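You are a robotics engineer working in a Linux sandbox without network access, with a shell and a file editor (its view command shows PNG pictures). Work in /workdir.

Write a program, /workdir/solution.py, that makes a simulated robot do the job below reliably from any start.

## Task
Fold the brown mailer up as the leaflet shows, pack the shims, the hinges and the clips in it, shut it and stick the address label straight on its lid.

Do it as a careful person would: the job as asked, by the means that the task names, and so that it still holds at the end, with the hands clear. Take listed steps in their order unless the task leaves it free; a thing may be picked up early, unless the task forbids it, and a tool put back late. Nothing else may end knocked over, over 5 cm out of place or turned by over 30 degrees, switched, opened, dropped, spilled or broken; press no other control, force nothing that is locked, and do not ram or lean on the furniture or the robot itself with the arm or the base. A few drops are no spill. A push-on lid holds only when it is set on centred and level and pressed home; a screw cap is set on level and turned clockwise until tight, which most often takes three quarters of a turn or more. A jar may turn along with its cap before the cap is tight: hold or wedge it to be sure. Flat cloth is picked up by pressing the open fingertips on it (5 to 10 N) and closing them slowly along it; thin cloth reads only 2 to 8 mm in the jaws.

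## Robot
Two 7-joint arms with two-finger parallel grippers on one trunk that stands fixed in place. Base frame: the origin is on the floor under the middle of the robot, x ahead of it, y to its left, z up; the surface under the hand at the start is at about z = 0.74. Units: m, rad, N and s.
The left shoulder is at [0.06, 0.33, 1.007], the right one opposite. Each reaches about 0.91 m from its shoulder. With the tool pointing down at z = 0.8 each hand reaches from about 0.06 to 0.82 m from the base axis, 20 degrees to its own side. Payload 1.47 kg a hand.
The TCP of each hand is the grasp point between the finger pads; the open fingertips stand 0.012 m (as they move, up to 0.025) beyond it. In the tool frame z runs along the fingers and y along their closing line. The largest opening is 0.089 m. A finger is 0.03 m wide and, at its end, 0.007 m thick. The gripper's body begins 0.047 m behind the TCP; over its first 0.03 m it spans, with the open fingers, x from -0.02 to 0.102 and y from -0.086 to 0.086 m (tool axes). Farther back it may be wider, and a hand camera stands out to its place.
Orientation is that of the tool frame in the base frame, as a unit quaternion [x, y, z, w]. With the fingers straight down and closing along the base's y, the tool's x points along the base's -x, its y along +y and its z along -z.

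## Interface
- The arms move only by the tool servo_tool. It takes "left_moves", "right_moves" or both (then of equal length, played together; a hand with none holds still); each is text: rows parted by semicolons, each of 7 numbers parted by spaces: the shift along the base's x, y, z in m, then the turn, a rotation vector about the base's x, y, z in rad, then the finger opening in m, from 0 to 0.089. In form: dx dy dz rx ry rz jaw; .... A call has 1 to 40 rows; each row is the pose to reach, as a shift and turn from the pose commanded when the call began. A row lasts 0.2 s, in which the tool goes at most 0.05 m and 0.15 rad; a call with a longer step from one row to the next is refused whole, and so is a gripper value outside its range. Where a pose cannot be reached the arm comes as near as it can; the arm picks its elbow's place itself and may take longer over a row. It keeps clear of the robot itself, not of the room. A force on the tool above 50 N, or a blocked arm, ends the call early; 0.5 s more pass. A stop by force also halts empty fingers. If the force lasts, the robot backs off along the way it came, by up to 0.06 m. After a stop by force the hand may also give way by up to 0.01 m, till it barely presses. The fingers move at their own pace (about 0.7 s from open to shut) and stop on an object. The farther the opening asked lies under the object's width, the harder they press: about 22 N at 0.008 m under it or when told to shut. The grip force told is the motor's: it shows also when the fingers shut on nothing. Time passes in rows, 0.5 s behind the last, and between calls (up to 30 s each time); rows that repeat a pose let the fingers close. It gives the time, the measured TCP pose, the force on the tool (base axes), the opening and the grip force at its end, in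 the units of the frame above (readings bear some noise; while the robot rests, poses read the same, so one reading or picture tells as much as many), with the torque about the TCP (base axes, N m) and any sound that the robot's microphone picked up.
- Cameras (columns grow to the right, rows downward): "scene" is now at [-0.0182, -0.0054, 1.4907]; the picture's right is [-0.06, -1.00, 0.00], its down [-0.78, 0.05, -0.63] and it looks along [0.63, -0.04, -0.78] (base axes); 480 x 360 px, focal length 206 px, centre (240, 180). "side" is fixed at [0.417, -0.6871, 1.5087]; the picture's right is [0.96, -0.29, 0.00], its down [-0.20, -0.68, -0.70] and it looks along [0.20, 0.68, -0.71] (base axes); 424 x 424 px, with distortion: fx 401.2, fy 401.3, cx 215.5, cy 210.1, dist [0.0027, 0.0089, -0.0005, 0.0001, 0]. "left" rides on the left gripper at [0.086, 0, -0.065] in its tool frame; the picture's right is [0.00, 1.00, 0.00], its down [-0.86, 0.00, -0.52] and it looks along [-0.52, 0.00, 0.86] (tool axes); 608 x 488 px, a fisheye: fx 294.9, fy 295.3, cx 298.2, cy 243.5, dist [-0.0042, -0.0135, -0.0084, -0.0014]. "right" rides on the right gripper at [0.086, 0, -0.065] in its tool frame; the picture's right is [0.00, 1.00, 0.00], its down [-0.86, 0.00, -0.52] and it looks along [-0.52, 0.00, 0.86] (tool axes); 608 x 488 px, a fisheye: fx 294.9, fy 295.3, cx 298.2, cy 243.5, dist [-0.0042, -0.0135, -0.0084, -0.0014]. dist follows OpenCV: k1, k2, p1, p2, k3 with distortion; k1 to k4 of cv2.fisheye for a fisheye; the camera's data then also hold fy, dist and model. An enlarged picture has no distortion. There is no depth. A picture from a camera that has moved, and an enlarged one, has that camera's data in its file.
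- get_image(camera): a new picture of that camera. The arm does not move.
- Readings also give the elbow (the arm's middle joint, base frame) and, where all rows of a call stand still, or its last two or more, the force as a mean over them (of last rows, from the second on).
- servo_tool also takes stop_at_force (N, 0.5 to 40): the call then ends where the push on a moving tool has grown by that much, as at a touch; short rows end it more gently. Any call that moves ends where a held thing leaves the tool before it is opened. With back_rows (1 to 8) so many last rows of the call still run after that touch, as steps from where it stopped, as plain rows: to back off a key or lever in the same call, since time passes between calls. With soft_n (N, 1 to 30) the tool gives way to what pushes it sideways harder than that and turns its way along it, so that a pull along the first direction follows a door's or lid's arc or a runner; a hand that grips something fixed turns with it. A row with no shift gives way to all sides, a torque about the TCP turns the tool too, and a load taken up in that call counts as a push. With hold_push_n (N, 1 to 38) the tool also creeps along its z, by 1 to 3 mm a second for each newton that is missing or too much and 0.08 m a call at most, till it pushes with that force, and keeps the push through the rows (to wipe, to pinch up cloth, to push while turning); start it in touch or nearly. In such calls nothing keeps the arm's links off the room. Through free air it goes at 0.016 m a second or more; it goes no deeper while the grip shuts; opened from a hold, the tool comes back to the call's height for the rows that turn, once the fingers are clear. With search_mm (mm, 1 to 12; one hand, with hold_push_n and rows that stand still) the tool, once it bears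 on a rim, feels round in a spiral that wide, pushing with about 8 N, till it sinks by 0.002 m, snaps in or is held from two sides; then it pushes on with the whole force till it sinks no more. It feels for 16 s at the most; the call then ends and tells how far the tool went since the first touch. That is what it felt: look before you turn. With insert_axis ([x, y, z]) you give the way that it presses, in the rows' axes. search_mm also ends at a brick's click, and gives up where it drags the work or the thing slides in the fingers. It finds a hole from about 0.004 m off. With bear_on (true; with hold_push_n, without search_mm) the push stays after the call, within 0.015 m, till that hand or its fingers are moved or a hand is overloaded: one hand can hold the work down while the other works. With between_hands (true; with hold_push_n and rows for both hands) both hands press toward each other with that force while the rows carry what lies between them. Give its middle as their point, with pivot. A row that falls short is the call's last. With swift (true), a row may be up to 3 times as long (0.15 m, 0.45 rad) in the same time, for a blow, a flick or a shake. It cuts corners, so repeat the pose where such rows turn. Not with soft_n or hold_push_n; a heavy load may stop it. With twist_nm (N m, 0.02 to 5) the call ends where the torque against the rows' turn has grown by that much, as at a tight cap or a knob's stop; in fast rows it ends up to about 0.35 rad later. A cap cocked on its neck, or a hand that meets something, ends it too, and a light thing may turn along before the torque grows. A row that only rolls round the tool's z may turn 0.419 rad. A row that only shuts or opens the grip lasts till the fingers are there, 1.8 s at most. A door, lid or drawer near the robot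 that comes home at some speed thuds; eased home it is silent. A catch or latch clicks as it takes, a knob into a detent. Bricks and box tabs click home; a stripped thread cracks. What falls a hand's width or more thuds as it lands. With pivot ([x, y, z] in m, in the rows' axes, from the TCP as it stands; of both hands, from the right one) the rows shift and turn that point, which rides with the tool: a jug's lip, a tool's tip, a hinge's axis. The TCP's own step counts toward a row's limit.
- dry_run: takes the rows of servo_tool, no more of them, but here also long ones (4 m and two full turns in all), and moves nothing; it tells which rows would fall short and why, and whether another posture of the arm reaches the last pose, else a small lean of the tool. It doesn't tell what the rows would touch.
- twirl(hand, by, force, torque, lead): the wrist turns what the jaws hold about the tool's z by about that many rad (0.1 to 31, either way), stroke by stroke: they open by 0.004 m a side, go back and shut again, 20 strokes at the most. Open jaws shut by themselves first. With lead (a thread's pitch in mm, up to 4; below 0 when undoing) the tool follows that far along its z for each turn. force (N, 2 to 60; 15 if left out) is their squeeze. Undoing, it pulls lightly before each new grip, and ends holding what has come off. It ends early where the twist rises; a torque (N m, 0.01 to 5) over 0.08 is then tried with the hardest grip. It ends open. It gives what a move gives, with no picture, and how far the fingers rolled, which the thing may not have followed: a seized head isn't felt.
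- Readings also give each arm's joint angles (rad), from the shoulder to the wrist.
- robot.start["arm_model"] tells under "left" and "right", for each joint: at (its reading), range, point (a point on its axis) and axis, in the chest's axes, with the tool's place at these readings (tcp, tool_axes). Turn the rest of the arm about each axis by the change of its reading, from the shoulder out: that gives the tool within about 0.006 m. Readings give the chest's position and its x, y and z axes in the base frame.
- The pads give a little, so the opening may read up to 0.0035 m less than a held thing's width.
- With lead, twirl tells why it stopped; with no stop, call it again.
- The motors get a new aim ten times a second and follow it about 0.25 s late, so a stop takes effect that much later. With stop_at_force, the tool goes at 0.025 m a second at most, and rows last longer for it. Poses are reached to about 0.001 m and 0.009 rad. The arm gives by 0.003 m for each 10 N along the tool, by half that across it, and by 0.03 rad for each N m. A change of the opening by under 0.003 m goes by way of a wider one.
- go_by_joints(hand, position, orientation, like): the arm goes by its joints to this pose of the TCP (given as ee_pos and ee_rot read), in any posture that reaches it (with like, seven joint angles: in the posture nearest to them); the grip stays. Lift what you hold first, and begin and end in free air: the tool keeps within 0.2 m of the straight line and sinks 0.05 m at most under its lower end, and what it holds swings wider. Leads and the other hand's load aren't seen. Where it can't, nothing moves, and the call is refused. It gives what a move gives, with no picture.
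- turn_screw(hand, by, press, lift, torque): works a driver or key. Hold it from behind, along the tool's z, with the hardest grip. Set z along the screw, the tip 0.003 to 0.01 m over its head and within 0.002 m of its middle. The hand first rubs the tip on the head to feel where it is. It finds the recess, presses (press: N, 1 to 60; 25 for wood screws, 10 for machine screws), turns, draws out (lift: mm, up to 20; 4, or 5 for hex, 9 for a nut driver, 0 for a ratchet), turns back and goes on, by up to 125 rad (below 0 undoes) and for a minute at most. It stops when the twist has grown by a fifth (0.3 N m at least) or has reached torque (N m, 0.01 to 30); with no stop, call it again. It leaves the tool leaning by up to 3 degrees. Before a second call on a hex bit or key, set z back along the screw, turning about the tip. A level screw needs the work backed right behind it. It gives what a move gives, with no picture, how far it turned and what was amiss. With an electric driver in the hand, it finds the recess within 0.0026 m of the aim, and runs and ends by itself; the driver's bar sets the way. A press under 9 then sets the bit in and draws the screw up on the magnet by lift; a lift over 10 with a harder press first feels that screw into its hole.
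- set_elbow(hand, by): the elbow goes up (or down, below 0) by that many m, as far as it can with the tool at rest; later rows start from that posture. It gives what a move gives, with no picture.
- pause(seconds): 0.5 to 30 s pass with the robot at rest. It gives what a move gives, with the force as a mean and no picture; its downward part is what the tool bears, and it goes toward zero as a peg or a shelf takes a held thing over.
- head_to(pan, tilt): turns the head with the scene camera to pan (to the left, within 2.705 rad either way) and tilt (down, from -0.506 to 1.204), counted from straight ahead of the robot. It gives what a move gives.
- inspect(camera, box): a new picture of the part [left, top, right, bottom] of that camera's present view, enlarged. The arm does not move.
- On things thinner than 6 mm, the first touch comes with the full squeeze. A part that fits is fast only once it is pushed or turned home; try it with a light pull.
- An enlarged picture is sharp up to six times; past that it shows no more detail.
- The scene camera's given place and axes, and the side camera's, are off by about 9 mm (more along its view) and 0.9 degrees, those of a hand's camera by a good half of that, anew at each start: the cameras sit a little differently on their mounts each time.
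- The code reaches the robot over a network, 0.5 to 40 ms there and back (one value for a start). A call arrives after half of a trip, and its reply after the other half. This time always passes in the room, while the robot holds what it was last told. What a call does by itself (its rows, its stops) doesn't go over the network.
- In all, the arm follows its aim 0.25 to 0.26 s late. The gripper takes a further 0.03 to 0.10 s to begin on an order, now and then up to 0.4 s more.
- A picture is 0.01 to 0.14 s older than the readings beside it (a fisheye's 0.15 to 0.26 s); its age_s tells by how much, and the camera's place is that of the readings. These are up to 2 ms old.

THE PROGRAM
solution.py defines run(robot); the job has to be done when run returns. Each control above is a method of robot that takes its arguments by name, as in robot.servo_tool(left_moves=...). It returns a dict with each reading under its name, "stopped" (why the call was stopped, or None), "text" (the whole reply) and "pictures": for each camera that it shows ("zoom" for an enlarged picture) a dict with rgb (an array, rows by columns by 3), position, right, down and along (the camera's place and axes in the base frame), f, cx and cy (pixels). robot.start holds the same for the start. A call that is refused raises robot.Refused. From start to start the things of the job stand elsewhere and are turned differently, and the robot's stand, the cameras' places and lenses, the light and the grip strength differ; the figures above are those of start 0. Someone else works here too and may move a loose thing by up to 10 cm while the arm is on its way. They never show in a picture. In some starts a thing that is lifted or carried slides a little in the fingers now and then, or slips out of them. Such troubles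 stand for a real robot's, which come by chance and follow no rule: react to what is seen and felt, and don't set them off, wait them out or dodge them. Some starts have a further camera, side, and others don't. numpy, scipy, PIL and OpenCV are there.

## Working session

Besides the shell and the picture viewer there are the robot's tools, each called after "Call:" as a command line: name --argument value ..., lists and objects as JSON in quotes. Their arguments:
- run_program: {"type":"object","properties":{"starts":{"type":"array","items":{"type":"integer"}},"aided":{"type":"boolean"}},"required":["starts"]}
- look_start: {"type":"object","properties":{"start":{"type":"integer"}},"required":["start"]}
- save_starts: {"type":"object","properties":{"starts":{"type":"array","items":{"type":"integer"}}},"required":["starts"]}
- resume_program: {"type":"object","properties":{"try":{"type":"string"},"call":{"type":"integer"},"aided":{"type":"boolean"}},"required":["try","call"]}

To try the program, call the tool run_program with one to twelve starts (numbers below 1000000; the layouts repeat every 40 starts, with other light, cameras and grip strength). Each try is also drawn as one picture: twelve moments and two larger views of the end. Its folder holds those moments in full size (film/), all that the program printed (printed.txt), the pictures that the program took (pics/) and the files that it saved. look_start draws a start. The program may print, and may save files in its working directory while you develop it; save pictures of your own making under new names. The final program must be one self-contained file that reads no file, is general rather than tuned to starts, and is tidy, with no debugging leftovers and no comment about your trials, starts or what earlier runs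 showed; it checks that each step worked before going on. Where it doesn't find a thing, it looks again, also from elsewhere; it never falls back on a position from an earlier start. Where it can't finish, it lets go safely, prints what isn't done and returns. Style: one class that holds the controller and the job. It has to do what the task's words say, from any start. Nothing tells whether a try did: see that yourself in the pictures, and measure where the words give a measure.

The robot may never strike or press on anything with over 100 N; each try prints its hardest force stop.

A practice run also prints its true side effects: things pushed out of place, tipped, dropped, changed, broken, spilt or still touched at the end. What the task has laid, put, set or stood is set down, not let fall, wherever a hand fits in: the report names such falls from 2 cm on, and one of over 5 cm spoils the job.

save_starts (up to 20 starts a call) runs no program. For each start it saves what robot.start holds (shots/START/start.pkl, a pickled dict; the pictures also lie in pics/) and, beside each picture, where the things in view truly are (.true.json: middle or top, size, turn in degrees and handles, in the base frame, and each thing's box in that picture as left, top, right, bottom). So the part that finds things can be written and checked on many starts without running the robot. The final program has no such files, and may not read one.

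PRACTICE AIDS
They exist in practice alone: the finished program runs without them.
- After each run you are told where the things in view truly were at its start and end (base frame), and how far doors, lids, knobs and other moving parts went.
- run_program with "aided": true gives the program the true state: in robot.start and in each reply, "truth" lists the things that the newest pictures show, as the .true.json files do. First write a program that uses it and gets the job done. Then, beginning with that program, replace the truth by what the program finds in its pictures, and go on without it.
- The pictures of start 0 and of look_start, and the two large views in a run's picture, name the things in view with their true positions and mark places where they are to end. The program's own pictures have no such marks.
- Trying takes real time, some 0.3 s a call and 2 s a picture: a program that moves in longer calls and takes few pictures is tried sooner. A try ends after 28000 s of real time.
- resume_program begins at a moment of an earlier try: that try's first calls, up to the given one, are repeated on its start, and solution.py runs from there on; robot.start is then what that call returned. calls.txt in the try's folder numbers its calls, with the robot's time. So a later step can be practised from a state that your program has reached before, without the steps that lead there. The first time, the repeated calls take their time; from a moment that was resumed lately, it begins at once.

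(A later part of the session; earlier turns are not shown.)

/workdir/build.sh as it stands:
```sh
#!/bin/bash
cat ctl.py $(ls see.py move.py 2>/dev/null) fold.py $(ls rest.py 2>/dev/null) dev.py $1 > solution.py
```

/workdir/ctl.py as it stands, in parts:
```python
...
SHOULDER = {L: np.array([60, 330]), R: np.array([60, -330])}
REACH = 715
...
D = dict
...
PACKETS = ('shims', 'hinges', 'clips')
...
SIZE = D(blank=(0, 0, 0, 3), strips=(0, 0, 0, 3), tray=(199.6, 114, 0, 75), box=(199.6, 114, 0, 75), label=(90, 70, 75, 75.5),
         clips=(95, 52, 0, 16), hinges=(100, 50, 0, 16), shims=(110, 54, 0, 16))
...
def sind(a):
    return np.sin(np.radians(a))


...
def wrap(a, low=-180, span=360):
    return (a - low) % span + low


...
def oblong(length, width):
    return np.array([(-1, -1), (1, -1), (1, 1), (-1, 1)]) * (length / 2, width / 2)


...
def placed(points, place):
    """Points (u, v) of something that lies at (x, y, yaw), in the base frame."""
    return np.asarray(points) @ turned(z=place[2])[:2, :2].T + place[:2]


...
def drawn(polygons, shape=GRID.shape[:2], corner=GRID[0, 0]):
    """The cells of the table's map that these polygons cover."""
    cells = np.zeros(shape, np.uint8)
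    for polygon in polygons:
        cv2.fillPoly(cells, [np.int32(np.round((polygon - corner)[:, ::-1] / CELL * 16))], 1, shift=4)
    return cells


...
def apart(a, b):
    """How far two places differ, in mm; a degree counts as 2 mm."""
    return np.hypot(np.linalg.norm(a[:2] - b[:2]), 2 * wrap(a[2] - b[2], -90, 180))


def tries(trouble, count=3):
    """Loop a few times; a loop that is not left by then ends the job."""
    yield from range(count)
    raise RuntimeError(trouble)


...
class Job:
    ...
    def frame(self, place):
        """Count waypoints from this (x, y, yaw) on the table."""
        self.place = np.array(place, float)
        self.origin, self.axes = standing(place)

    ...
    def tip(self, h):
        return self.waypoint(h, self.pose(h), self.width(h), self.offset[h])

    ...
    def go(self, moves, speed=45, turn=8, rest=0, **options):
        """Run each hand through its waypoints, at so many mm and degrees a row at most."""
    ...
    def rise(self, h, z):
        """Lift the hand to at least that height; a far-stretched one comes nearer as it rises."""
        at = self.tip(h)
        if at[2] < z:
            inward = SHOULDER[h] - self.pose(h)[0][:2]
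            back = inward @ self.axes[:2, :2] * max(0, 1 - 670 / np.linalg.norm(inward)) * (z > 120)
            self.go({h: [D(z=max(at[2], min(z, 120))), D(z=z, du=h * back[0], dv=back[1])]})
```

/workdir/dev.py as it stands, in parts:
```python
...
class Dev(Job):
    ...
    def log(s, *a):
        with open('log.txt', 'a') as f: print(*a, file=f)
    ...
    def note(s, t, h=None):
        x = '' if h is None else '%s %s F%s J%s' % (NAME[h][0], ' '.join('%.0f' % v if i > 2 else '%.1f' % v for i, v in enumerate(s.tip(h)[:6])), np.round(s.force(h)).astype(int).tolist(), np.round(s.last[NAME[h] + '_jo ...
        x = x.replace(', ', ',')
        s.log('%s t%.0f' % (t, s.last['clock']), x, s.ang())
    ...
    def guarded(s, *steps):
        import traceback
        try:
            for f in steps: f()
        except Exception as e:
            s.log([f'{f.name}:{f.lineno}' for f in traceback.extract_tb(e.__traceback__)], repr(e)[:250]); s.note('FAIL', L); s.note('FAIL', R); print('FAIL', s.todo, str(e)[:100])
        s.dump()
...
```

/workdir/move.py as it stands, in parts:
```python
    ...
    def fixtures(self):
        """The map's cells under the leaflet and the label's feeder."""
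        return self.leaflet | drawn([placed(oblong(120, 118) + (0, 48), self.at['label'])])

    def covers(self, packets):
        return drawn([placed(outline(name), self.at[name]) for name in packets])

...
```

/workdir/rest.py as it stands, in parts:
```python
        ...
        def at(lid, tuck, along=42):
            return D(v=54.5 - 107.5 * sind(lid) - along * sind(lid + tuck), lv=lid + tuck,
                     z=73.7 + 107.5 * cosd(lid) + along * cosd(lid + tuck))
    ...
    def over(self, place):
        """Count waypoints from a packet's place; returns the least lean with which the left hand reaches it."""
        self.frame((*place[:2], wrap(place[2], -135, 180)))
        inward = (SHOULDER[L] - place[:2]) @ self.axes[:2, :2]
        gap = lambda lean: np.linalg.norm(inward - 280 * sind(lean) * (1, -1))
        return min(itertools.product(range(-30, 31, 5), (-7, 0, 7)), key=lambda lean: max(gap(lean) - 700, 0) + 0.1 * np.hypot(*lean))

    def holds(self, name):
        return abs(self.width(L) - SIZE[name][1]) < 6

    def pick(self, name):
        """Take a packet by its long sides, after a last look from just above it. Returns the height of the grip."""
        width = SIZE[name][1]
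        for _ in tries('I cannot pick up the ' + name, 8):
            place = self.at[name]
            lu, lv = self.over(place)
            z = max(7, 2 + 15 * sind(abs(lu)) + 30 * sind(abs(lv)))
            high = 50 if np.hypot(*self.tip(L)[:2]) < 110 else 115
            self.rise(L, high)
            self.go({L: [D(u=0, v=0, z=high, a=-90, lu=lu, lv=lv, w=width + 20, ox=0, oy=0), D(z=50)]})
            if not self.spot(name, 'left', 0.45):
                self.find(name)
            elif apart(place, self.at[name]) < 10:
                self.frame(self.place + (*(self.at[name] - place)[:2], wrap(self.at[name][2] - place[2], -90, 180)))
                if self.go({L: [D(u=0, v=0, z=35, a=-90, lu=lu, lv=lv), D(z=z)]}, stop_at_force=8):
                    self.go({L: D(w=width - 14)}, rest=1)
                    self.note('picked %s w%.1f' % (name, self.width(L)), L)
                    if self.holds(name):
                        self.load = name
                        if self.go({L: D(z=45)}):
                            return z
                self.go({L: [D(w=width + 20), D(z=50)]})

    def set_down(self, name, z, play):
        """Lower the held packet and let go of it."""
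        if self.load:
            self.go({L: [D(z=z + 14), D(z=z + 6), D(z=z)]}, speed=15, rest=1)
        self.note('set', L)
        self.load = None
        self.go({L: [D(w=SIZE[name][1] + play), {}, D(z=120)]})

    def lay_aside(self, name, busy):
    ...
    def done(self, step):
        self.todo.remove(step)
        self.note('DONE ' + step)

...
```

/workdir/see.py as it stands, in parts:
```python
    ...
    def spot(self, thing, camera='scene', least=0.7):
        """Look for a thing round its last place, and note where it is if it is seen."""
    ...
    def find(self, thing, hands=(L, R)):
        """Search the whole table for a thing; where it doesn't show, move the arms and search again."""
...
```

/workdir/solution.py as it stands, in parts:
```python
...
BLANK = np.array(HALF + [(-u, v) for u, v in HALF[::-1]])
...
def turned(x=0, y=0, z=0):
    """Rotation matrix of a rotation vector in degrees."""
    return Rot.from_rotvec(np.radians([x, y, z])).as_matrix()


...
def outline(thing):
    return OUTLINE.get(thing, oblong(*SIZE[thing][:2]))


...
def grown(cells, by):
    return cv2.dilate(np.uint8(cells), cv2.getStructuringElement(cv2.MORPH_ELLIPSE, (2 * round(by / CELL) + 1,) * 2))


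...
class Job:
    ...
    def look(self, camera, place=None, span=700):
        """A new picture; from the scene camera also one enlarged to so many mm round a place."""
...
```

```bash
cd /workdir; cp rest.py tmp/rest_v2.py; cp ctl.py tmp/ctl_v2.py; python3 - <<'E'
s=open('rest.py').read()
old=s[s.index("    def pick(self, name):"):s.index("    def set_down(")]
new='''    def lowest(self, lu, lv):
        """The height at which the leaning fingertips just clear the table."""
        return max(7, 2 + 15 * sind(abs(lu)) + 30 * sind(abs(lv)))

    def push_clear(self, name):
        """If a packet lies too near something else to be gripped, push it lengthwise until there is room beside it."""
        others = [other for other in self.loose if other != name]
        for thing in (*others, name):
            self.find(thing)
        length, width = SIZE[name][:2]
        place = np.array([*self.at[name][:2], wrap(self.at[name][2], -135, 180)])
        mailer = drawn([placed(oblong(300, 430) + (0, 85), self.at.get('mailer', self.at['blank']))])
        taken = (self.table == 0) | self.fixtures() | self.covers(others) | mailer
        reach = lambda along: np.linalg.norm(placed((along, 0), place) - SHOULDER[L])

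        def frees(way):
            grip = oblong(55, width + 55) + (way, 0)
            lane = oblong(length + abs(way) + 45, width - 10) + (way / 2 - 18 * np.sign(way), 0)
            return not way or reach(way) < max(REACH, reach(0)), not (drawn([placed(grip, place)]) & taken).any(), \\
                not way or not (drawn([placed(lane, place)]) & taken).any()
        way = next((way for way in sorted(range(-130, 131, 10), key=abs) if all(frees(way))), 0)
        self.note('clear %s way %d' % (name, way), L)
        if way:
            start, end = -np.sign(way) * (length / 2 + 25), way - np.sign(way) * (length / 2 + 15)
            lu, lv = self.over((*placed((max(start, end, key=reach), 0), place), place[2]))
            self.frame(place)
            self.go({L: [D(u=-start, v=0, z=115, a=-90, lu=lu, lv=lv, w=24, ox=0, oy=0), D(z=35)]})
            if self.go({L: D(z=self.lowest(lu, lv))}, stop_at_force=8):
                self.go({L: [D(u=-end), D(du=8 * np.sign(way))]}, stop_at_force=10)
            self.find(name)

    def pick(self, name):
        """Take a packet by its long sides, after a last look from just above it. Returns the height of the grip."""
        width = SIZE[name][1]
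        for _ in tries('I cannot pick up the ' + name, 8):
            place = self.at[name]
            lu, lv = self.over(place)
            z = self.lowest(lu, lv)
            high = 50 if np.hypot(*self.tip(L)[:2]) < 110 else 115
            self.rise(L, high)
            self.go({L: [D(u=0, v=0, z=high, a=-90, lu=lu, lv=lv, w=width + 20, ox=0, oy=0), D(z=50)]})
            if not self.spot(name, 'left', 0.45):
                self.find(name)
            elif apart(place, self.at[name]) < 10:
                self.frame(self.place + (*(self.at[name] - place)[:2], wrap(self.at[name][2] - place[2], -90, 180)))
                if not self.go({L: [D(u=0, v=0, z=35, a=-90, lu=lu, lv=lv), D(z=z)]}, stop_at_force=8):
                    self.push_clear(name)
                    continue
                self.go({L: D(w=width - 14)}, rest=1)
                self.note('picked %s w%.1f' % (name, self.width(L)), L)
                if self.holds(name):
                    self.load = name
                    if self.go({L: D(z=45)}):
                        return z
                self.go({L: [D(w=width + 20), D(z=50)]})

'''
new=new.replace('''        def frees(way):
            grip = oblong(55, width + 55) + (way, 0)
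            lane = oblong(length + abs(way) + 45, width - 10) + (way / 2 - 18 * np.sign(way), 0)
            return not way or reach(way) < max(REACH, reach(0)), not (drawn([placed(grip, place)]) & taken).any(), \\
                not way or not (drawn([placed(lane, place)]) & taken).any()
        way = next((way for way in sorted(range(-130, 131, 10), key=abs) if all(frees(way))), 0)
''','''        def frees(way):
            grip = oblong(55, width + 55) + (way, 0)
            lane = oblong(length + abs(way) + 45, width - 10) + (way / 2 - 18 * np.sign(way), 0)
            needed = drawn([placed(shape, place) for shape in ((grip, lane) if way else (grip,))])
            return reach(way) <= max(REACH, reach(0)) and not (needed & taken).any()
        way = next(filter(frees, sorted(range(-130, 131, 10), key=abs)), 0)
''')
s=s.replace(old,new)
a='''                self.find(name)
        self.done('pack')'''
assert a in s
s=s.replace(a,'''                self.find(name)
            self.loose.remove(name)
        self.done('pack')''')
open('rest.py','w').write(s)
c=open('ctl.py').read()
a="        self.load = None\n        self.todo"
assert a in c
c=c.replace(a,"        self.load = None\n        self.loose = list(PACKETS)\n        self.todo")
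open('ctl.py','w').write(c)
E
sed -n 76,137p solution.py; cat dev.py | head -90; sed -n 1237,1273p solution.py; grep -n "lowest" ctl.py see.py move.py fold.py rest.py
```

```text
def tip_length(w):
    """How far the fingertips stand beyond the TCP at opening w."""
    return np.sqrt(55 ** 2 - (w / 2 - 9) ** 2) - 30


def oblong(length, width):
    return np.array([(-1, -1), (1, -1), (1, 1), (-1, 1)]) * (length / 2, width / 2)


def outline(thing):
    return OUTLINE.get(thing, oblong(*SIZE[thing][:2]))


def placed(points, place):
    """Points (u, v) of something that lies at (x, y, yaw), in the base frame."""
    return np.asarray(points) @ turned(z=place[2])[:2, :2].T + place[:2]


def standing(place):
    """Origin and axes of something that stands on the table at (x, y, yaw)."""
    return np.array([place[0], place[1], TABLE]), turned(z=place[2])


def drawn(polygons, shape=GRID.shape[:2], corner=GRID[0, 0]):
    """The cells of the table's map that these polygons cover."""
    cells = np.zeros(shape, np.uint8)
    for polygon in polygons:
        cv2.fillPoly(cells, [np.int32(np.round((polygon - corner)[:, ::-1] / CELL * 16))], 1, shift=4)
    return cells


def grown(cells, by):
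    return cv2.dilate(np.uint8(cells), cv2.getStructuringElement(cv2.MORPH_ELLIPSE, (2 * round(by / CELL) + 1,) * 2))


def clearance(cells):
    """Distance of every cell of the map from the nearest of these cells."""
    return CELL * cv2.distanceTransform(np.uint8(cells == 0), cv2.DIST_L2, 5)


def lookup(cells, points):
    index = np.clip(np.round((points - GRID[0, 0]) / CELL).astype(int), 0, np.array(cells.shape) - 1)
    return cells[index[..., 0], index[..., 1]]


def largest(cells):
    """The convex hull of the largest patch on the map."""
    rims = cv2.findContours(cv2.morphologyEx(np.uint8(cells), cv2.MORPH_OPEN, np.ones((3, 3))), cv2.RETR_EXTERNAL, cv2.CHAIN_APPROX_SIMPLE)[0]
    return cv2.convexHull(max(rims, key=cv2.contourArea))[:, 0, ::-1] * CELL + GRID[0, 0]


def apart(a, b):
    """How far two places differ, in mm; a degree counts as 2 mm."""
    return np.hypot(np.linalg.norm(a[:2] - b[:2]), 2 * wrap(a[2] - b[2], -90, 180))


def tries(trouble, count=3):
    """Loop a few times; a loop that is not left by then ends the job."""
    yield from range(count)
    raise RuntimeError(trouble)




class Counted:
    def __init__(s, robot): s.r = robot; s.n = 0; s.start = robot.start; s.Refused = robot.Refused
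    def __getattr__(s, k):
        def f(**a):
            s.n += 1
            return getattr(s.r, k)(**a)
        return f


class Dev(Job):
    cams = {}
    def __init__(s, robot):
        Job.__init__(s, Counted(robot)); s.states = {}
    def mark(s, name):
        s.log('## %s call %d' % (name, s.robot.n))
        s.states[name] = dict(n=s.robot.n, clock=s.last['clock'], **{k: __import__('copy').deepcopy(getattr(s, k)) for k in ('at', 'jaw', 'cmd', 'offset', 'pressing', 'todo', 'place')})
    def dump(s):
        import pickle
        view = {k: v for k, v in s.view.items() if k not in ('hue', 'white', 'lit', 'rgb', *SIZE)}
        pickle.dump(dict(mount=s.mount, grey=s.grey, kept=s.kept, states=s.states, view=view, table=getattr(s, 'table', 0), leaflet=getattr(s, 'leaflet', 0)), open('kept.pkl', 'wb'))
    def restore(s, blobs):
        import pickle, zlib, base64
        all = [pickle.loads(zlib.decompress(base64.b64decode(b))) for b in blobs]
        d = min(all, key=lambda d: sum(np.linalg.norm(d['cmd'][h][0] - s.pose(h)[0]) for h in NAME))
        s.robot.n = d.pop('n'); d.pop('clock')
        s.__dict__.update(d); s.frame(s.place); s.view['rgb'] = np.zeros((360, 480, 3))
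    def log(s, *a):
        with open('log.txt', 'a') as f: print(*a, file=f)
    def seen(s, thing, place, share):
        n = dict(blank='brown mailer', strips='brown mailer', tray='brown mailer', box='brown mailer', label='address label').get(thing, thing)
        try: t = s.true_place(n); e = '%s err %.1f %.1f %.1f' % (t.round().astype(int).tolist(), *(place - t)[:2], wrap(place[2] - t[2], -90, 180))
        except KeyError: e = str(place.round(1).tolist())
        s.log('   see', thing, '%.2f' % share, e)
    kept = []
    def look(s, *a):
        p = Job.look(s, *a)
        if 'mailer' in s.at:
            s.kept.append(dict({k: v for k, v in p.items() if k not in ('hue', 'white', 'lit')}, truth=s.last.get('truth'), at=dict(s.at), t=s.last['clock']))
        return p
    def heard(s, why, short):
        snd = [l for l in s.last['text'].split('\n') if l.strip() and not l.startswith(('stop', 'clock','left_','right_','chest','head pan','left joints','right joints','truth'))]
        if snd or why or short: s.log('   !', [x[:60] for x in snd], why[:70], short[60:220])
    def swing(s, *a):
        r = Job.swing(s, *a)
        if s.last['stopped']: s.log('   ! swing', s.last['stopped'][:150])
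        return r
    stepping = False
    only = ()
    def go(s, moves, **k):
        if s.stepping and len(moves) == 1 and isinstance(list(moves.values())[0], list):
            h = list(moves)[0]
            for w in moves[h]:
                Job.go(s, {h: w}, **k)
                if s.stepping == 2: s.zoom((0,0,50),400)
                Dev.note(s, '  .', h)
        else: return Job.go(s, moves, **k)
    def T(s): return {t['name']: t for t in s.last.get('truth', [])}
    def ang(s):
        out = []
        for n, t in s.T().items():
            if n == 'brown mailer':
                d = s.axes.T @ (1000*np.array(t['centre']) - s.origin)
                out.append('b(%.0f,%.0f y%.0f t%s)' % (*d[:2], wrap(t['yaw'] - s.place[2]), t['tilt']))
            elif 'mailer' in n and abs(t.get('now', 0)) > 2.5 and not (s.only and abs(t['now'] - 90) < 2.5 and 'lid' not in n and 'tuck' not in n):
                out.append(''.join(w[:2] if w in ('inner', 'outer', 'top', 'wing', 'lid', 'tuck') else w[0].upper() for w in n.split()[2:] if w != 'wall') + '=%.0f' % t['now'])
        t = s.T().get('address label')
        if t and s.todo == ['label']: out = out[:1] + ['label', str(np.round(s.axes.T @ (1000*np.array(t['centre']) - s.origin)).astype(int).tolist()), 'y%.0f t%s' % (wrap(t['yaw'] - s.place[2]), t['tilt'])]
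        return ' '.join(out)
    def walls(s): return ' '.join('%s%.1f' % (k[0].upper(), s.T().get('brown mailer %s wall' % k, {}).get('now', 0)) for k in ('front', 'back'))
    def note(s, t, h=None):
        x = '' if h is None else '%s %s F%s J%s' % (NAME[h][0], ' '.join('%.0f' % v if i > 2 else '%.1f' % v for i, v in enumerate(s.tip(h)[:6])), np.round(s.force(h)).astype(int).tolist(), np.round(s.last[NAME[h] + '_joint angles'][4:], 1).tolist())
        x = x.replace(', ', ',')
        s.log('%s t%.0f' % (t, s.last['clock']), x, s.ang())
    def zoom(s, pt, size, cam='side'):
        if cam not in s.cams: s.cams[cam] = s.robot.start['pictures'].get(cam) or s.robot.get_image(camera=cam)['pictures'][cam]
        d = s.cams[cam]
        q = np.array([d['right'], d['down'], d['along']]) @ (s.point(*pt) / 1000 - np.array(d['position']))
        x, y = d['f']*q[0]/q[2] + d['cx'], d['f']*q[1]/q[2] + d['cy']; w = d['f']*size/2000/q[2]
        s.last = {**s.last, 'truth': s.robot.inspect(camera=cam, box=np.clip([x-w, y-w, x+w, y+w], 0, list(d['rgb'].shape[1::-1])*2).astype(int).tolist()).get('truth', [])}
    def guarded(s, *steps):
        import traceback
        try:
            for f in steps: f()
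        except Exception as e:
            s.log([f'{f.name}:{f.lineno}' for f in traceback.extract_tb(e.__traceback__)], repr(e)[:250]); s.note('FAIL', L); s.note('FAIL', R); print('FAIL', s.todo, str(e)[:100])
        s.dump()
    def true_frame(s):
        T = s.T(); m = T['brown mailer']; c = 1000*np.array(m['centre'][:2]); a = m['yaw']
    def done(self, step):
        self.todo.remove(step)

    def work(self):
        self.settle_in()
        self.arrange()
        self.fold_walls()
        self.fold_sides()
        self.carry_back()
        self.fold_lid()
        self.pack()
        self.close()
        self.stick_label()

    def withdraw(self):
        """Set down what is carried, let go, and lift the hands clear."""
        self.pressing.clear()
        self.cmd = {h: self.pose(h) for h in NAME}
        for h in NAME:
            with contextlib.suppress(RuntimeError, self.robot.Refused):
                if h == L and self.load:
                    self.go({h: D(z=7)}, stop_at_force=6)
                    self.load = None
                self.go({h: D(dz=1, w=min(self.width(h) + 12, 89))}, rest=1)
                self.rise(h, 220)

    def run(self):
        try:
            self.work()
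            print('The mailer is folded, packed, shut and labelled.')
        except (RuntimeError, ValueError, self.robot.Refused) as trouble:
            print('Giving up: %s. Not done: %s.' % (trouble, ', '.join(self.todo)))
            self.withdraw()


def run(robot):
    Job(robot).run()
fold.py:31:    def bear(self, h, u, v, force, lowest=-20):
fold.py:35:            down = min((force - self.force(h)[2]) / 2.3, at[2] - lowest, 6)
rest.py:89:    def lowest(self, lu, lv):
rest.py:116:            if self.go({L: D(z=self.lowest(lu, lv))}, stop_at_force=8):
rest.py:126:            z = self.lowest(lu, lv)
```

```bash
cd /workdir; cat > e10.py <<'E'


def run(robot):
    s = Dev(robot); s.only = 1
    rng = np.random.default_rng(int(abs(robot.start['left_ee_pos'][0]) * 1e4))

    def crowd():
        a, b = rng.permutation(PACKETS)[:2].tolist()
        s.find(b); s.find(a)
        z = s.pick(a)
        there = np.array([*s.at[b][:2], wrap(s.at[b][2], -135, 180)])
        third = (set(PACKETS) - {a, b}).pop()
        bad = grown((s.table == 0) | s.fixtures() | s.covers([third]) | drawn([placed(BLANK, s.at['blank'])]), 25)
        opts = [(al, sd) for al in rng.permutation([-35, -10, 0, 20, 35]) for sd in (-1, 1)
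                if not (drawn([placed(outline(a) + (al, sd * 80), there)]) & bad).any()
                and 300 < np.linalg.norm(placed((al, sd * 80), there) - SHOULDER[L]) < 690]
        al, sd = opts[0]
        s.frame((*placed((al, sd * 80), there), there[2]))
        s.go({L: D(u=0, v=0, a=-90)})
        s.set_down(a, z, 12)
        gap = rng.choice([2, 6, 12])
        half = SIZE[a][1] / 2
        s.go({L: [D(v=sd * (half + 25), w=0), D(z=z + 4), D(z=z)]})
        s.go({L: [D(v=sd * (half + 9 - (80 - half - SIZE[b][1] / 2 - gap))), D(dv=sd * 8), D(z=100)]}, speed=15)
        s.log('crowded', a, 'beside', b, al, sd, gap)
        s.at['mailer'] = s.at['blank']
        s.find(a); s.find(b)
        s.log('  rel', np.round((s.at[a] - s.at[b])[:2] @ turned(z=there[2])[:2, :2], 1))
        z = s.pick(a)
        s.log('PICKED', a)
        s.look('left')
        s.set_down(a, z, 5)
    s.guarded(s.settle_in, s.arrange, crowd)
E
./build.sh e10.py; python3 -c "import ast;ast.parse(open('solution.py').read())"
```

```text
(no output)
```

Call:
run_program --starts '[14,2,5,9,22,31]'

```text
start 14: the program ran to its end; ended at 174 s after 146 calls; force stops 0; side effects: none; picture: runs/110_start14/film.png
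truly, at the start (base frame, m): brown mailer middle [0.478, -0.045, 0.741], turned -93.0 degrees; shims middle [0.501, 0.381, 0.748], turned -60.0 degrees; brown mailer inside top [0.482, -0.045, 0.743], turned -93.0 degrees; hinges middle [0.719, 0.188, 0.748], turned 131.0 degrees; clips middle [0.596, 0.261, 0.748], turned 164.0 degrees; address label middle [0.431, -0.406, 0.815], turned -88.0 degrees; brown mailer left inner wall middle [0.489, 0.167, 0.741], turned to 0.0 degrees (shut 90.0, open 0.0); brown mailer left wall top middle [0.487, 0.129, 0.741], turned to 0.0 degrees (shut 90.0, open 0.0); brown mailer left outer wall middle [0.485, 0.09, 0.741], turned to -0.0 degrees (shut 90.0, open 0.0); brown mailer left front ear middle [0.394, 0.08, 0.741], turned to -0.0 degrees (shut 90.0, open 0.0); brown mailer right front ear middle [0.381, -0.159, 0.741], turned to -0.0 degrees (shut 90.0, open 0.0); brown mailer left back ear middle [0.574, 0.07, 0.741], turned to 0.0 degrees (shut 90.0, open 0.0); brown mailer front wall middle [0.387, -0.04, 0.741], turned to -0.0 degrees (shut 90.0, open 0.0); brown mailer right outer wall middle [0.47, -0.179, 0.741], turned to -0.0 degrees (shut 90.0, open 0.0); brown mailer right wall top middle [0.468, -0.218, 0.741], turned to 0.0 degrees (shut 90.0, open 0.0); brown mailer right inner wall middle [0.466, -0.257, 0.741], turned to 0.0 degrees (shut 90.0, open 0.0)
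truly, at the end (base frame, m): brown mailer middle [0.489, -0.005, 0.742], turned -91.0 degrees; shims middle [0.502, 0.381, 0.748], turned 0.0 degrees; brown mailer inside top [0.493, -0.005, 0.743], turned -91.0 degrees; hinges middle [0.749, 0.366, 0.748], turned 135.0 degrees; clips middle [0.702, 0.335, 0.748], turned 135.0 degrees; address label middle [0.431, -0.406, 0.815], turned -88.0 degrees; label feeder middle [0.479, -0.404, 0.777], turned -88.0 degrees
truly, parts that move: brown mailer left inner wall turns from 90 (shut) to 0 (open) degrees: 0 at the start, 0 to 0 on the way, 0 at the end; brown mailer left wall top turns from 90 (shut) to 0 (open) degrees: 0 at the start, 0 to 0 on the way, 0 at the end; brown mailer left outer wall turns from 90 (shut) to 0 (open) degrees: -0 at the start, -0 to -0 on the way, -0 at the end; brown mailer left front ear turns from 90 (shut) to 0 (open) degrees: -0 at the start, -0 to -0 on the way, 0 at the end; brown mailer right front ear turns from 90 (shut) to 0 (open) degrees: -0 at the start, -0 to -0 on the way, -0 at the end; brown mailer left back ear turns from 90 (shut) to 0 (open) degrees: 0 at the start, 0 to 0 on the way, 0 at the end; brown mailer front wall turns from 90 (shut) to 0 (open) degrees: -0 at the start, -0.1 to -0 on the way, 0 at the end; brown mailer right outer wall turns from 90 (shut) to 0 (open) degrees: -0 at the start, -0 to -0 on the way, 0 at the end
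FAIL ['fold', 'pack', 'shut', 'label'] I cannot see the hinges

start 2: the program ran to its end; ended at 162 s after 131 calls; force stops 0; side effects: none; picture: runs/110_start2/film.png
truly, at the start (base frame, m): brown mailer middle [0.502, 0.004, 0.741], turned -99.0 degrees; shims middle [0.434, 0.283, 0.748], turned 84.0 degrees; brown mailer inside top [0.506, 0.003, 0.743], turned -99.0 degrees; hinges middle [0.641, 0.218, 0.748], turned -131.0 degrees; clips middle [0.654, 0.333, 0.748], turned 174.0 degrees; address label middle [0.549, -0.426, 0.815], turned -71.0 degrees; brown mailer right wall top middle [0.476, -0.168, 0.741], turned to 0.0 degrees (shut 90.0, open 0.0); brown mailer right outer wall middle [0.482, -0.129, 0.741], turned to -0.0 degrees (shut 90.0, open 0.0); brown mailer right front ear middle [0.395, -0.101, 0.741], turned to -0.0 degrees (shut 90.0, open 0.0); brown mailer right inner wall middle [0.47, -0.206, 0.741], turned to 0.0 degrees (shut 90.0, open 0.0); brown mailer right back ear middle [0.573, -0.128, 0.741], turned to 0.0 degrees (shut 90.0, open 0.0); brown mailer left front ear middle [0.431, 0.136, 0.741], turned to -0.0 degrees (shut 90.0, open 0.0); brown mailer front wall middle [0.412, 0.018, 0.741], turned to 0.0 degrees (shut 90.0, open 0.0); brown mailer left inner wall middle [0.534, 0.214, 0.741], turned to 0.0 degrees (shut 90.0, open 0.0); brown mailer left wall top middle [0.528, 0.176, 0.741], turned to 0.0 degrees (shut 90.0, open 0.0); brown mailer back wall middle [0.593, -0.01, 0.741], turned to -0.0 degrees (shut 90.0, open 0.0)
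truly, at the end (base frame, m): brown mailer middle [0.492, -0.003, 0.741], turned -90.0 degrees; shims middle [0.435, 0.379, 0.748], turned -180.0 degrees; brown mailer inside top [0.496, -0.003, 0.743], turned -90.0 degrees; hinges middle [0.522, 0.311, 0.748], turned 1.0 degrees; clips middle [0.654, 0.333, 0.748], turned 174.0 degrees; address label middle [0.549, -0.426, 0.815], turned -71.0 degrees; brown mailer left inner wall middle [0.492, 0.21, 0.742], turned to 0.0 degrees (shut 90.0, open 0.0); brown mailer left wall top middle [0.492, 0.171, 0.742], turned to 0.0 degrees (shut 90.0, open 0.0); brown mailer left outer wall middle [0.492, 0.132, 0.742], turned to 0.0 degrees (shut 90.0, open 0.0); brown mailer left back ear middle [0.583, 0.117, 0.742], turned to 0.0 degrees (shut 90.0, open 0.0); brown mailer left front ear middle [0.402, 0.117, 0.742], turned to 0.0 degrees (shut 90.0, open 0.0); brown mailer left lid wing middle [0.673, 0.111, 0.742], turned to 0.0 degrees (shut 90.0, open 0.0); brown mailer back wall middle [0.584, -0.003, 0.741], turned to 0.0 degrees (shut 90.0, open 0.0); brown mailer front wall middle [0.401, -0.003, 0.742], turned to 0.0 degrees (shut 90.0, open 0.0); brown mailer lid middle [0.674, -0.003, 0.741], turned to -0.0 degrees (shut 90.0, open 0.0); brown mailer tuck flap middle [0.76, -0.003, 0.741], turned to -0.0 degrees (shut 90.0, open 0.0)
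truly, parts that move: brown mailer right wall top turns from 90 (shut) to 0 (open) degrees: 0 at the start, 0 to 0 on the way, 0 at the end; brown mailer right outer wall turns from 90 (shut) to 0 (open) degrees: -0 at the start, -0 to -0 on the way, 0 at the end; brown mailer right front ear turns from 90 (shut) to 0 (open) degrees: -0 at the start, -0 to -0 on the way, 0 at the end; brown mailer right inner wall turns from 90 (shut) to 0 (open) degrees: 0 at the start, 0 to 0 on the way, 0 at the end; brown mailer right back ear turns from 90 (shut) to 0 (open) degrees: 0 at the start, 0 to 0 on the way, 0 at the end; brown mailer left front ear turns from 90 (shut) to 0 (open) degrees: -0 at the start, -0 to -0 on the way, 0 at the end; brown mailer front wall turns from 90 (shut) to 0 (open) degrees: 0 at the start, 0 to 0 on the way, 0 at the end; brown mailer left inner wall turns from 90 (shut) to 0 (open) degrees: 0 at the start, 0 to 0 on the way, 0 at the end

start 5: the program ran to its end; ended at 181 s after 140 calls; force stops 0; side effects: none; picture: runs/110_start5/film.png
truly, at the start (base frame, m): brown mailer middle [0.462, -0.04, 0.741], turned -90.0 degrees; shims middle [0.462, 0.384, 0.748], turned 4.0 degrees; brown mailer inside top [0.466, -0.04, 0.743], turned -90.0 degrees; hinges middle [0.659, 0.213, 0.748], turned -133.0 degrees; clips middle [0.629, 0.334, 0.748], turned -154.0 degrees; address label middle [0.569, -0.427, 0.815], turned -93.0 degrees; brown mailer left inner wall middle [0.461, 0.173, 0.741], turned to 0.0 degrees (shut 90.0, open 0.0); brown mailer left wall top middle [0.461, 0.134, 0.741], turned to 0.0 degrees (shut 90.0, open 0.0); brown mailer left outer wall middle [0.461, 0.095, 0.741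], turned to -0.0 degrees (shut 90.0, open 0.0); brown mailer right front ear middle [0.373, -0.16, 0.741], turned to -0.0 degrees (shut 90.0, open 0.0); brown mailer left front ear middle [0.371, 0.079, 0.741], turned to -0.0 degrees (shut 90.0, open 0.0); brown mailer front wall middle [0.371, -0.04, 0.741], turned to 0.0 degrees (shut 90.0, open 0.0); brown mailer left back ear middle [0.552, 0.08, 0.741], turned to 0.0 degrees (shut 90.0, open 0.0); brown mailer right outer wall middle [0.463, -0.174, 0.741], turned to -0.0 degrees (shut 90.0, open 0.0); brown mailer right wall top middle [0.463, -0.214, 0.741], turned to 0.0 degrees (shut 90.0, open 0.0); brown mailer right inner wall middle [0.463, -0.253, 0.741], turned to 0.0 degrees (shut 90.0, open 0.0)
truly, at the end (base frame, m): brown mailer middle [0.487, -0.005, 0.742], turned -90.0 degrees; shims middle [0.463, 0.384, 0.748], turned 4.0 degrees; brown mailer inside top [0.491, -0.005, 0.743], turned -90.0 degrees; hinges middle [0.375, 0.314, 0.748], turned 4.0 degrees; clips middle [0.641, 0.352, 0.748], turned 135.0 degrees; address label middle [0.569, -0.427, 0.815], turned -93.0 degrees; brown mailer left inner wall middle [0.487, 0.208, 0.742], turned to 0.0 degrees (shut 90.0, open 0.0); brown mailer left wall top middle [0.487, 0.169, 0.742], turned to 0.0 degrees (shut 90.0, open 0.0); brown mailer left front ear middle [0.397, 0.115, 0.742], turned to 0.0 degrees (shut 90.0, open 0.0); brown mailer left outer wall middle [0.487, 0.129, 0.742], turned to -0.0 degrees (shut 90.0, open 0.0); brown mailer left back ear middle [0.577, 0.115, 0.742], turned to 0.0 degrees (shut 90.0, open 0.0); brown mailer front wall middle [0.396, -0.005, 0.742], turned to 0.0 degrees (shut 90.0, open 0.0); brown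 mailer left lid wing middle [0.668, 0.109, 0.742], turned to 0.0 degrees (shut 90.0, open 0.0); brown mailer back wall middle [0.579, -0.005, 0.741], turned to 0.0 degrees (shut 90.0, open 0.0); label feeder middle [0.616, -0.43, 0.777], turned -93.0 degrees
truly, parts that move: brown mailer left inner wall turns from 90 (shut) to 0 (open) degrees: 0 at the start, 0 to 0 on the way, 0 at the end; brown mailer left wall top turns from 90 (shut) to 0 (open) degrees: 0 at the start, 0 to 0 on the way, 0 at the end; brown mailer left outer wall turns from 90 (shut) to 0 (open) degrees: -0 at the start, -0 to -0 on the way, -0 at the end; brown mailer right front ear turns from 90 (shut) to 0 (open) degrees: -0 at the start, -0 to -0 on the way, -0 at the end; brown mailer left front ear turns from 90 (shut) to 0 (open) degrees: -0 at the start, -0 to -0 on the way, 0 at the end; brown mailer front wall turns from 90 (shut) to 0 (open) degrees: 0 at the start, 0 to 0 on the way, 0 at the end; brown mailer left back ear turns from 90 (shut) to 0 (open) degrees: 0 at the start, 0 to 0 on the way, 0 at the end; brown mailer right outer wall turns from 90 (shut) to 0 (open) degrees: -0 at the start, -0 to -0 on the way, 0 at the end

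start 9: the program ran to its end; ended at 210 s after 165 calls; force stops 0; side effects: none; picture: runs/110_start9/film.png
truly, at the start (base frame, m): brown mailer middle [0.52, -0.072, 0.741], turned -85.0 degrees; shims middle [0.451, 0.306, 0.748], turned -119.0 degrees; brown mailer inside top [0.524, -0.072, 0.743], turned -85.0 degrees; hinges middle [0.624, 0.168, 0.748], turned 75.0 degrees; clips middle [0.644, 0.313, 0.748], turned 78.0 degrees; address label middle [0.488, -0.428, 0.815], turned -65.0 degrees; brown mailer right front ear middle [0.441, -0.199, 0.741], turned to -0.0 degrees (shut 90.0, open 0.0); brown mailer front wall middle [0.43, -0.08, 0.741], turned to 0.0 degrees (shut 90.0, open 0.0); brown mailer right outer wall middle [0.532, -0.206, 0.741], turned to -0.0 degrees (shut 90.0, open 0.0); brown mailer right wall top middle [0.536, -0.246, 0.741], turned to 0.0 degrees (shut 90.0, open 0.0); brown mailer right inner wall middle [0.539, -0.284, 0.741], turned to 0.0 degrees (shut 90.0, open 0.0); brown mailer right back ear middle [0.621, -0.184, 0.741], turned to 0.0 degrees (shut 90.0, open 0.0); brown mailer left front ear middle [0.42, 0.039, 0.741], turned to -0.0 degrees (shut 90.0, open 0.0); brown mailer back wall middle [0.612, -0.064, 0.741], turned to -0.0 degrees (shut 90.0, open 0.0); brown mailer left inner wall middle [0.502, 0.139, 0.741], turned to 0.0 degrees (shut 90.0, open 0.0); label feeder middle [0.532, -0.408, 0.777], turned -65.0 degrees
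truly, at the end (base frame, m): brown mailer middle [0.491, 0.007, 0.742], turned -89.0 degrees; shims middle [0.452, 0.392, 0.748], turned 0.0 degrees; brown mailer inside top [0.495, 0.007, 0.743], turned -89.0 degrees; hinges middle [0.676, 0.239, 0.748], turned 134.0 degrees; clips middle [0.666, 0.335, 0.748], turned 135.0 degrees; address label middle [0.488, -0.428, 0.815], turned -65.0 degrees; brown mailer left lid wing middle [0.668, 0.126, 0.742], turned to 0.0 degrees (shut 90.0, open 0.0); brown mailer left back ear middle [0.578, 0.129, 0.742], turned to 0.0 degrees (shut 90.0, open 0.0); brown mailer left inner wall middle [0.485, 0.22, 0.742], turned to 0.0 degrees (shut 90.0, open 0.0); brown mailer left wall top middle [0.486, 0.181, 0.742], turned to 0.0 degrees (shut 90.0, open 0.0); brown mailer left outer wall middle [0.487, 0.142, 0.742], turned to -0.0 degrees (shut 90.0, open 0.0); brown mailer lid middle [0.672, 0.012, 0.742], turned to 0.0 degrees (shut 90.0, open 0.0); brown mailer tuck flap middle [0.758, 0.014, 0.742], turned to 0.0 degrees (shut 90.0, open 0.0); brown mailer back wall middle [0.582, 0.01, 0.742], turned to -0.0 degrees (shut 90.0, open 0.0); brown mailer left front ear middle [0.397, 0.124, 0.742], turned to 0.0 degrees (shut 90.0, open 0.0); brown mailer right lid wing middle [0.674, -0.102, 0.742], turned to 0.0 degrees (shut 90.0, open 0.0)
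truly, parts that move: brown mailer right front ear turns from 90 (shut) to 0 (open) degrees: -0 at the start, -0 to -0 on the way, -0 at the end; brown mailer front wall turns from 90 (shut) to 0 (open) degrees: 0 at the start, 0 to 0 on the way, 0 at the end; brown mailer right outer wall turns from 90 (shut) to 0 (open) degrees: -0 at the start, -0 to -0 on the way, 0 at the end; brown mailer right wall top turns from 90 (shut) to 0 (open) degrees: 0 at the start, 0 to 0 on the way, 0 at the end; brown mailer right inner wall turns from 90 (shut) to 0 (open) degrees: 0 at the start, 0 to 0 on the way, -0 at the end; brown mailer right back ear turns from 90 (shut) to 0 (open) degrees: 0 at the start, 0 to 0 on the way, 0 at the end; brown mailer left front ear turns from 90 (shut) to 0 (open) degrees: -0 at the start, -0 to -0 on the way, 0 at the end; brown mailer back wall turns from 90 (shut) to 0 (open) degrees: -0 at the start, -0 to -0 on the way, -0 at the end

start 22: the program ran to its end; ended at 269 s after 206 calls; force stops 0; side effects: none; picture: runs/110_start22/film.png
truly, at the start (base frame, m): brown mailer middle [0.667, -0.091, 0.741], turned 94.0 degrees; shims middle [0.551, 0.437, 0.748], turned 92.0 degrees; brown mailer inside top [0.663, -0.091, 0.743], turned 94.0 degrees; hinges middle [0.56, 0.284, 0.748], turned 164.0 degrees; clips middle [0.492, 0.157, 0.748], turned 42.0 degrees; address label middle [0.481, -0.375, 0.815], turned -110.0 degrees; brown mailer left lid wing middle [0.494, -0.216, 0.741], turned to 0.0 degrees (shut 90.0, open 0.0); brown mailer tuck flap middle [0.4, -0.108, 0.741], turned to -0.0 degrees (shut 90.0, open 0.0); brown mailer lid middle [0.486, -0.103, 0.741], turned to -0.0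 degrees (shut 90.0, open 0.0); brown mailer left back ear middle [0.585, -0.216, 0.741], turned to 0.0 degrees (shut 90.0, open 0.0); label feeder middle [0.526, -0.391, 0.777], turned -110.0 degrees; brown mailer back wall middle [0.575, -0.097, 0.741], turned to -0.0 degrees (shut 90.0, open 0.0); brown mailer right lid wing middle [0.479, 0.011, 0.741], turned to 0.0 degrees (shut 90.0, open 0.0); brown mailer left outer wall middle [0.676, -0.225, 0.741], turned to -0.0 degrees (shut 90.0, open 0.0); brown mailer right back ear middle [0.569, 0.023, 0.741], turned to 0.0 degrees (shut 90.0, open 0.0); brown mailer left wall top middle [0.678, -0.264, 0.741], turned to 0.0 degrees (shut 90.0, open 0.0)
truly, at the end (base frame, m): brown mailer middle [0.486, 0.029, 0.741], turned -85.0 degrees; shims middle [0.529, 0.469, 0.748], turned -178.0 degrees; brown mailer inside top [0.49, 0.029, 0.743], turned -85.0 degrees; hinges middle [0.664, 0.356, 0.748], turned 135.0 degrees; clips middle [0.448, 0.412, 0.748], turned 0.0 degrees; address label middle [0.481, -0.375, 0.815], turned -110.0 degrees; brown mailer left inner wall middle [0.468, 0.24, 0.742], turned to -0.0 degrees (shut 90.0, open 0.0); brown mailer left wall top middle [0.471, 0.202, 0.742], turned to 0.0 degrees (shut 90.0, open 0.0); brown mailer left outer wall middle [0.475, 0.163, 0.742], turned to 0.0 degrees (shut 90.0, open 0.0); brown mailer left back ear middle [0.566, 0.156, 0.742], turned to 0.0 degrees (shut 90.0, open 0.0); brown mailer left lid wing middle [0.657, 0.158, 0.742], turned to 0.0 degrees (shut 90.0, open 0.0); brown mailer left front ear middle [0.386, 0.14, 0.742], turned to 0.0 degrees (shut 90.0, open 0.0); label feeder middle [0.526, -0.391, 0.777], turned -110.0 degrees
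truly, parts that move: brown mailer left lid wing turns from 90 (shut) to 0 (open) degrees: 0 at the start, 0 to 0 on the way, 0 at the end; brown mailer tuck flap turns from 90 (shut) to 0 (open) degrees: -0 at the start, -0 to -0 on the way, -0 at the end; brown mailer lid turns from 90 (shut) to 0 (open) degrees: -0 at the start, -0 to -0 on the way, 0 at the end; brown mailer left back ear turns from 90 (shut) to 0 (open) degrees: 0 at the start, 0 to 0 on the way, 0 at the end; brown mailer back wall turns from 90 (shut) to 0 (open) degrees: -0 at the start, -0 to -0 on the way, -0 at the end; brown mailer right lid wing turns from 90 (shut) to 0 (open) degrees: 0 at the start, 0 to 0 on the way, 0 at the end; brown mailer left outer wall turns from 90 (shut) to 0 (open) degrees: -0 at the start, -0 to -0 on the way, 0 at the end; brown mailer right back ear turns from 90 (shut) to 0 (open) degrees: 0 at the start, -0.1 to 0.1 on the way, 0 at the end

start 31: the program ran to its end; ended at 159 s after 128 calls; force stops 0; side effects: none; picture: runs/110_start31/film.png
truly, at the start (base frame, m): brown mailer middle [0.504, 0.055, 0.741], turned -89.0 degrees; shims middle [0.717, 0.381, 0.748], turned 3.0 degrees; brown mailer inside top [0.508, 0.055, 0.743], turned -89.0 degrees; hinges middle [0.722, 0.263, 0.748], turned -23.0 degrees; clips middle [0.521, 0.446, 0.748], turned -92.0 degrees; address label middle [0.675, -0.265, 0.815], turned -98.0 degrees; brown mailer right front ear middle [0.415, -0.066, 0.741], turned to -0.0 degrees (shut 90.0, open 0.0); brown mailer right outer wall middle [0.506, -0.079, 0.741], turned to -0.0 degrees (shut 90.0, open 0.0); brown mailer right wall top middle [0.506, -0.119, 0.741], turned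 to 0.0 degrees (shut 90.0, open 0.0); brown mailer right inner wall middle [0.507, -0.157, 0.741], turned to 0.0 degrees (shut 90.0, open 0.0); brown mailer right back ear middle [0.596, -0.063, 0.741], turned to 0.0 degrees (shut 90.0, open 0.0); brown mailer front wall middle [0.413, 0.054, 0.741], turned to -0.0 degrees (shut 90.0, open 0.0); brown mailer left front ear middle [0.412, 0.174, 0.741], turned to -0.0 degrees (shut 90.0, open 0.0); brown mailer back wall middle [0.596, 0.056, 0.741], turned to -0.0 degrees (shut 90.0, open 0.0); brown mailer left inner wall middle [0.501, 0.268, 0.741], turned to 0.0 degrees (shut 90.0, open 0.0); brown mailer left wall top middle [0.502, 0.229, 0.741], turned to 0.0 degrees (shut 90.0, open 0.0)
truly, at the end (base frame, m): brown mailer middle [0.51, 0.088, 0.742], turned -80.0 degrees; shims middle [0.542, 0.531, 0.748], turned 2.0 degrees; brown mailer inside top [0.514, 0.089, 0.743], turned -80.0 degrees; hinges middle [0.722, 0.496, 0.748], turned -1.0 degrees; clips middle [0.52, 0.473, 0.748], turned 0.0 degrees; address label middle [0.675, -0.265, 0.815], turned -98.0 degrees
truly, parts that move: brown mailer right front ear turns from 90 (shut) to 0 (open) degrees: -0 at the start, -0 to -0 on the way, 0 at the end; brown mailer right outer wall turns from 90 (shut) to 0 (open) degrees: -0 at the start, -0 to -0 on the way, -0 at the end; brown mailer right wall top turns from 90 (shut) to 0 (open) degrees: 0 at the start, 0 to 0 on the way, 0 at the end; brown mailer right inner wall turns from 90 (shut) to 0 (open) degrees: 0 at the start, 0 to 0 on the way, 0 at the end; brown mailer right back ear turns from 90 (shut) to 0 (open) degrees: 0 at the start, 0 to 0 on the way, 0 at the end; brown mailer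 front wall turns from 90 (shut) to 0 (open) degrees: -0 at the start, -0.1 to -0 on the way, -0 at the end; brown mailer left front ear turns from 90 (shut) to 0 (open) degrees: -0 at the start, -0 to -0 on the way, 0 at the end; brown mailer back wall turns from 90 (shut) to 0 (open) degrees: -0 at the start, -0 to -0 on the way, -0 at the end
FAIL ['fold', 'pack', 'shut', 'label'] I cannot see the shims
```

```bash
cd /workdir; for s in 14 2 5 9 22 31; do echo "== $s"; sed -n '/^crowded/,$p' runs/110_start$s/log.txt | cut -c1-170; done
```

```text
== 14
crowded clips beside hinges -10 -1 2
   see clips 1.00 [703.9, 336.1, -45.2]
   see hinges 0.68 [750.7, 366.6, -44.8]
   see hinges 0.68 [750.6, 366.6, -44.8]
   see hinges 0.68 [750.7, 366.6, -44.8]
['guarded:1450', 'crowd:1503', 'find:631'] RuntimeError('I cannot see the hinges')
FAIL t173 l 540.0 200.1 285.5 0 0 0 F[0,0,0] J[-0.5,1.7,-0.3] 
FAIL t173 r 539.6 199.7 286.4 -0 0 0 F[0,0,0] J[-0.2,1.5,-0.8] 
== 2
crowded hinges beside shims 35 -1 12
   see hinges 1.00 [472.6, 310.7, -179.6]
   see shims 1.00 [436.2, 379.0, -180.0]
  rel [ 36.4 -68.4]
   see hinges 1.00 [471.2, 309.6, -179.4]
   ! [] stopped in row 2 (left hand): the force on the tool changed by as much 
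   see shims 1.00 [436.6, 379.1, -179.8]
   see clips 1.00 [655.7, 332.7, -185.6]
   see hinges 1.00 [472.6, 310.6, -179.5]
clear hinges way 50 t138 l 540.5 299.9 291.4 -0 0 -0 F[0,0,0] J[-0.5,1.5,-0.2] 
   see hinges 1.00 [524.3, 312.9, -179.3]
   see hinges 1.00 [522.5, 311.9, -179.3]
picked hinges w50.1 t157 l -0.4 -1.8 7.1 -90 -0 -0 F[0,0,0] J[0.3,0.6,-0.2] 
PICKED hinges
set t161 l 0.5 -0.3 7.7 -90 -0 -0 F[0,1,-2] J[0.3,0.6,-0.2] 
== 5
crowded hinges beside shims -35 -1 12
   see hinges 1.00 [434.1, 319.1, -176.1]
   see shims 1.00 [461.8, 385.4, -175.6]
  rel [-32.8 -64. ]
   see hinges 1.00 [434.0, 317.6, -176.3]
   ! [] stopped in row 2 (left hand): the force on the tool changed by as much 
   see shims 1.00 [462.3, 385.3, -175.2]
   see clips 1.00 [641.6, 353.9, -44.9]
   see hinges 1.00 [434.1, 319.1, -176.1]
clear hinges way -60 t154 l 540.7 299.7 292.3 -0 -0 -0 F[0,0,0] J[-0.5,1.5,-0.2] 
   see hinges 1.00 [375.0, 315.0, -175.7]
   see hinges 1.00 [375.2, 314.0, -175.9]
picked hinges w49.9 t176 l -0.0 0.3 8.5 -90 0 0 F[0,1,-1] J[-0.1,0.4,0.2] 
PICKED hinges
set t179 l 0.1 0.4 7.5 -90 0 0 F[0,0,-2] J[-0.1,0.4,0.2] 
== 9
crowded hinges beside clips 35 -1 12
   see hinges 1.00 [648.3, 268.0, -45.6]
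   see clips 0.78 [666.0, 334.3, -45.3]
  rel [ 34.9 -59.1]
   see hinges 1.00 [647.6, 267.7, -46.1]
   ! [] stopped in row 2 (left hand): the force on the tool changed by as much 
   see shims 1.00 [452.5, 391.9, -179.9]
   see clips 0.79 [666.2, 334.5, -45.3]
   see hinges 1.00 [648.3, 268.0, -45.6]
clear hinges way 40 t183 l 539.9 300.5 291.6 0 -0 -0 F[0,0,0] J[-0.4,1.5,-0.2] 
   see hinges 1.00 [676.3, 238.2, -45.6]
   see hinges 1.00 [675.3, 238.1, -45.8]
picked hinges w50.0 t205 l 0.3 0.1 8.6 -90 -0 0 F[0,0,-1] J[0.4,0.9,-0.9] 
PICKED hinges
set t209 l 0.4 0.5 8.5 -90 -0 0 F[0,0,-2] J[0.5,0.9,-0.9] 
== 22
crowded shims beside clips 35 1 6
   see shims 0.78 [480.6, 464.9, -175.1]
   see clips 1.00 [445.2, 407.8, -179.3]
  rel [36.2 56.5]
   see shims 1.00 [479.8, 464.0, -175.9]
   ! [] stopped in row 2 (left hand): the force on the tool changed by as much 
   see hinges 1.00 [664.9, 356.0, -45.1]
   see clips 1.00 [446.0, 408.2, -179.6]
   see shims 0.77 [480.6, 465.1, -175.3]
clear shims way 40 t214 l 540.0 300.2 292.6 0 -0 -0 F[0,0,0] J[-0.4,1.5,-0.2] 
   ! [] stopped in row 1 (left hand): the force on the tool changed by as much 
   see shims 0.77 [480.6, 465.1, -175.3]
   see shims 1.00 [479.9, 464.3, -176.1]
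   ! [] stopped in row 2 (left hand): the force on the tool changed by as much 
   see hinges 1.00 [664.9, 356.0, -45.1]
   see clips 1.00 [447.1, 412.7, -179.8]
   see shims 0.78 [481.0, 467.7, -177.6]
clear shims way 0 t233 l 539.9 300.6 293.3 0 0 0 F[0,0,0] J[-0.4,1.5,-0.2] 
   see shims 1.00 [480.4, 466.9, -178.4]
   ! [] stopped in row 2 (left hand): the force on the tool changed by as much 
   see hinges 1.00 [664.9, 356.0, -45.1]
   see clips 1.00 [447.7, 413.1, -179.9]
   see shims 0.76 [481.0, 467.8, -177.7]
clear shims way 50 t243 l 539.8 299.9 293.4 -0 -0 0 F[0,0,0] J[-0.5,1.5,-0.2] 
   see shims 0.91 [529.0, 470.5, -177.2]
   see shims 1.00 [528.2, 469.2, -177.9]
picked shims w54.3 t264 l 0.7 -1.0 7.6 -90 -0 0 F[0,0,1] J[0.7,0.7,-0.7] 
PICKED shims
set t267 l 0.3 -0.5 9.2 -90 -0 0 F[0,1,-2] J[0.7,0.7,-0.7] 
== 31
crowded shims beside clips 20 1 6
   see shims 0.74 [542.8, 530.8, -177.7]
   see shims 0.74 [542.7, 530.8, -177.7]
   see shims 0.74 [542.7, 530.8, -177.7]
['guarded:1450', 'crowd:1503', 'find:631'] RuntimeError('I cannot see the shims')
FAIL t159 l 539.3 200.0 285.8 -0 -0 -0 F[0,0,0] J[-0.5,1.7,-0.3] 
FAIL t159 r 539.9 200.9 285.8 0 -0 0 F[0,0,0] J[-0.2,1.5,-0.8] 
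```

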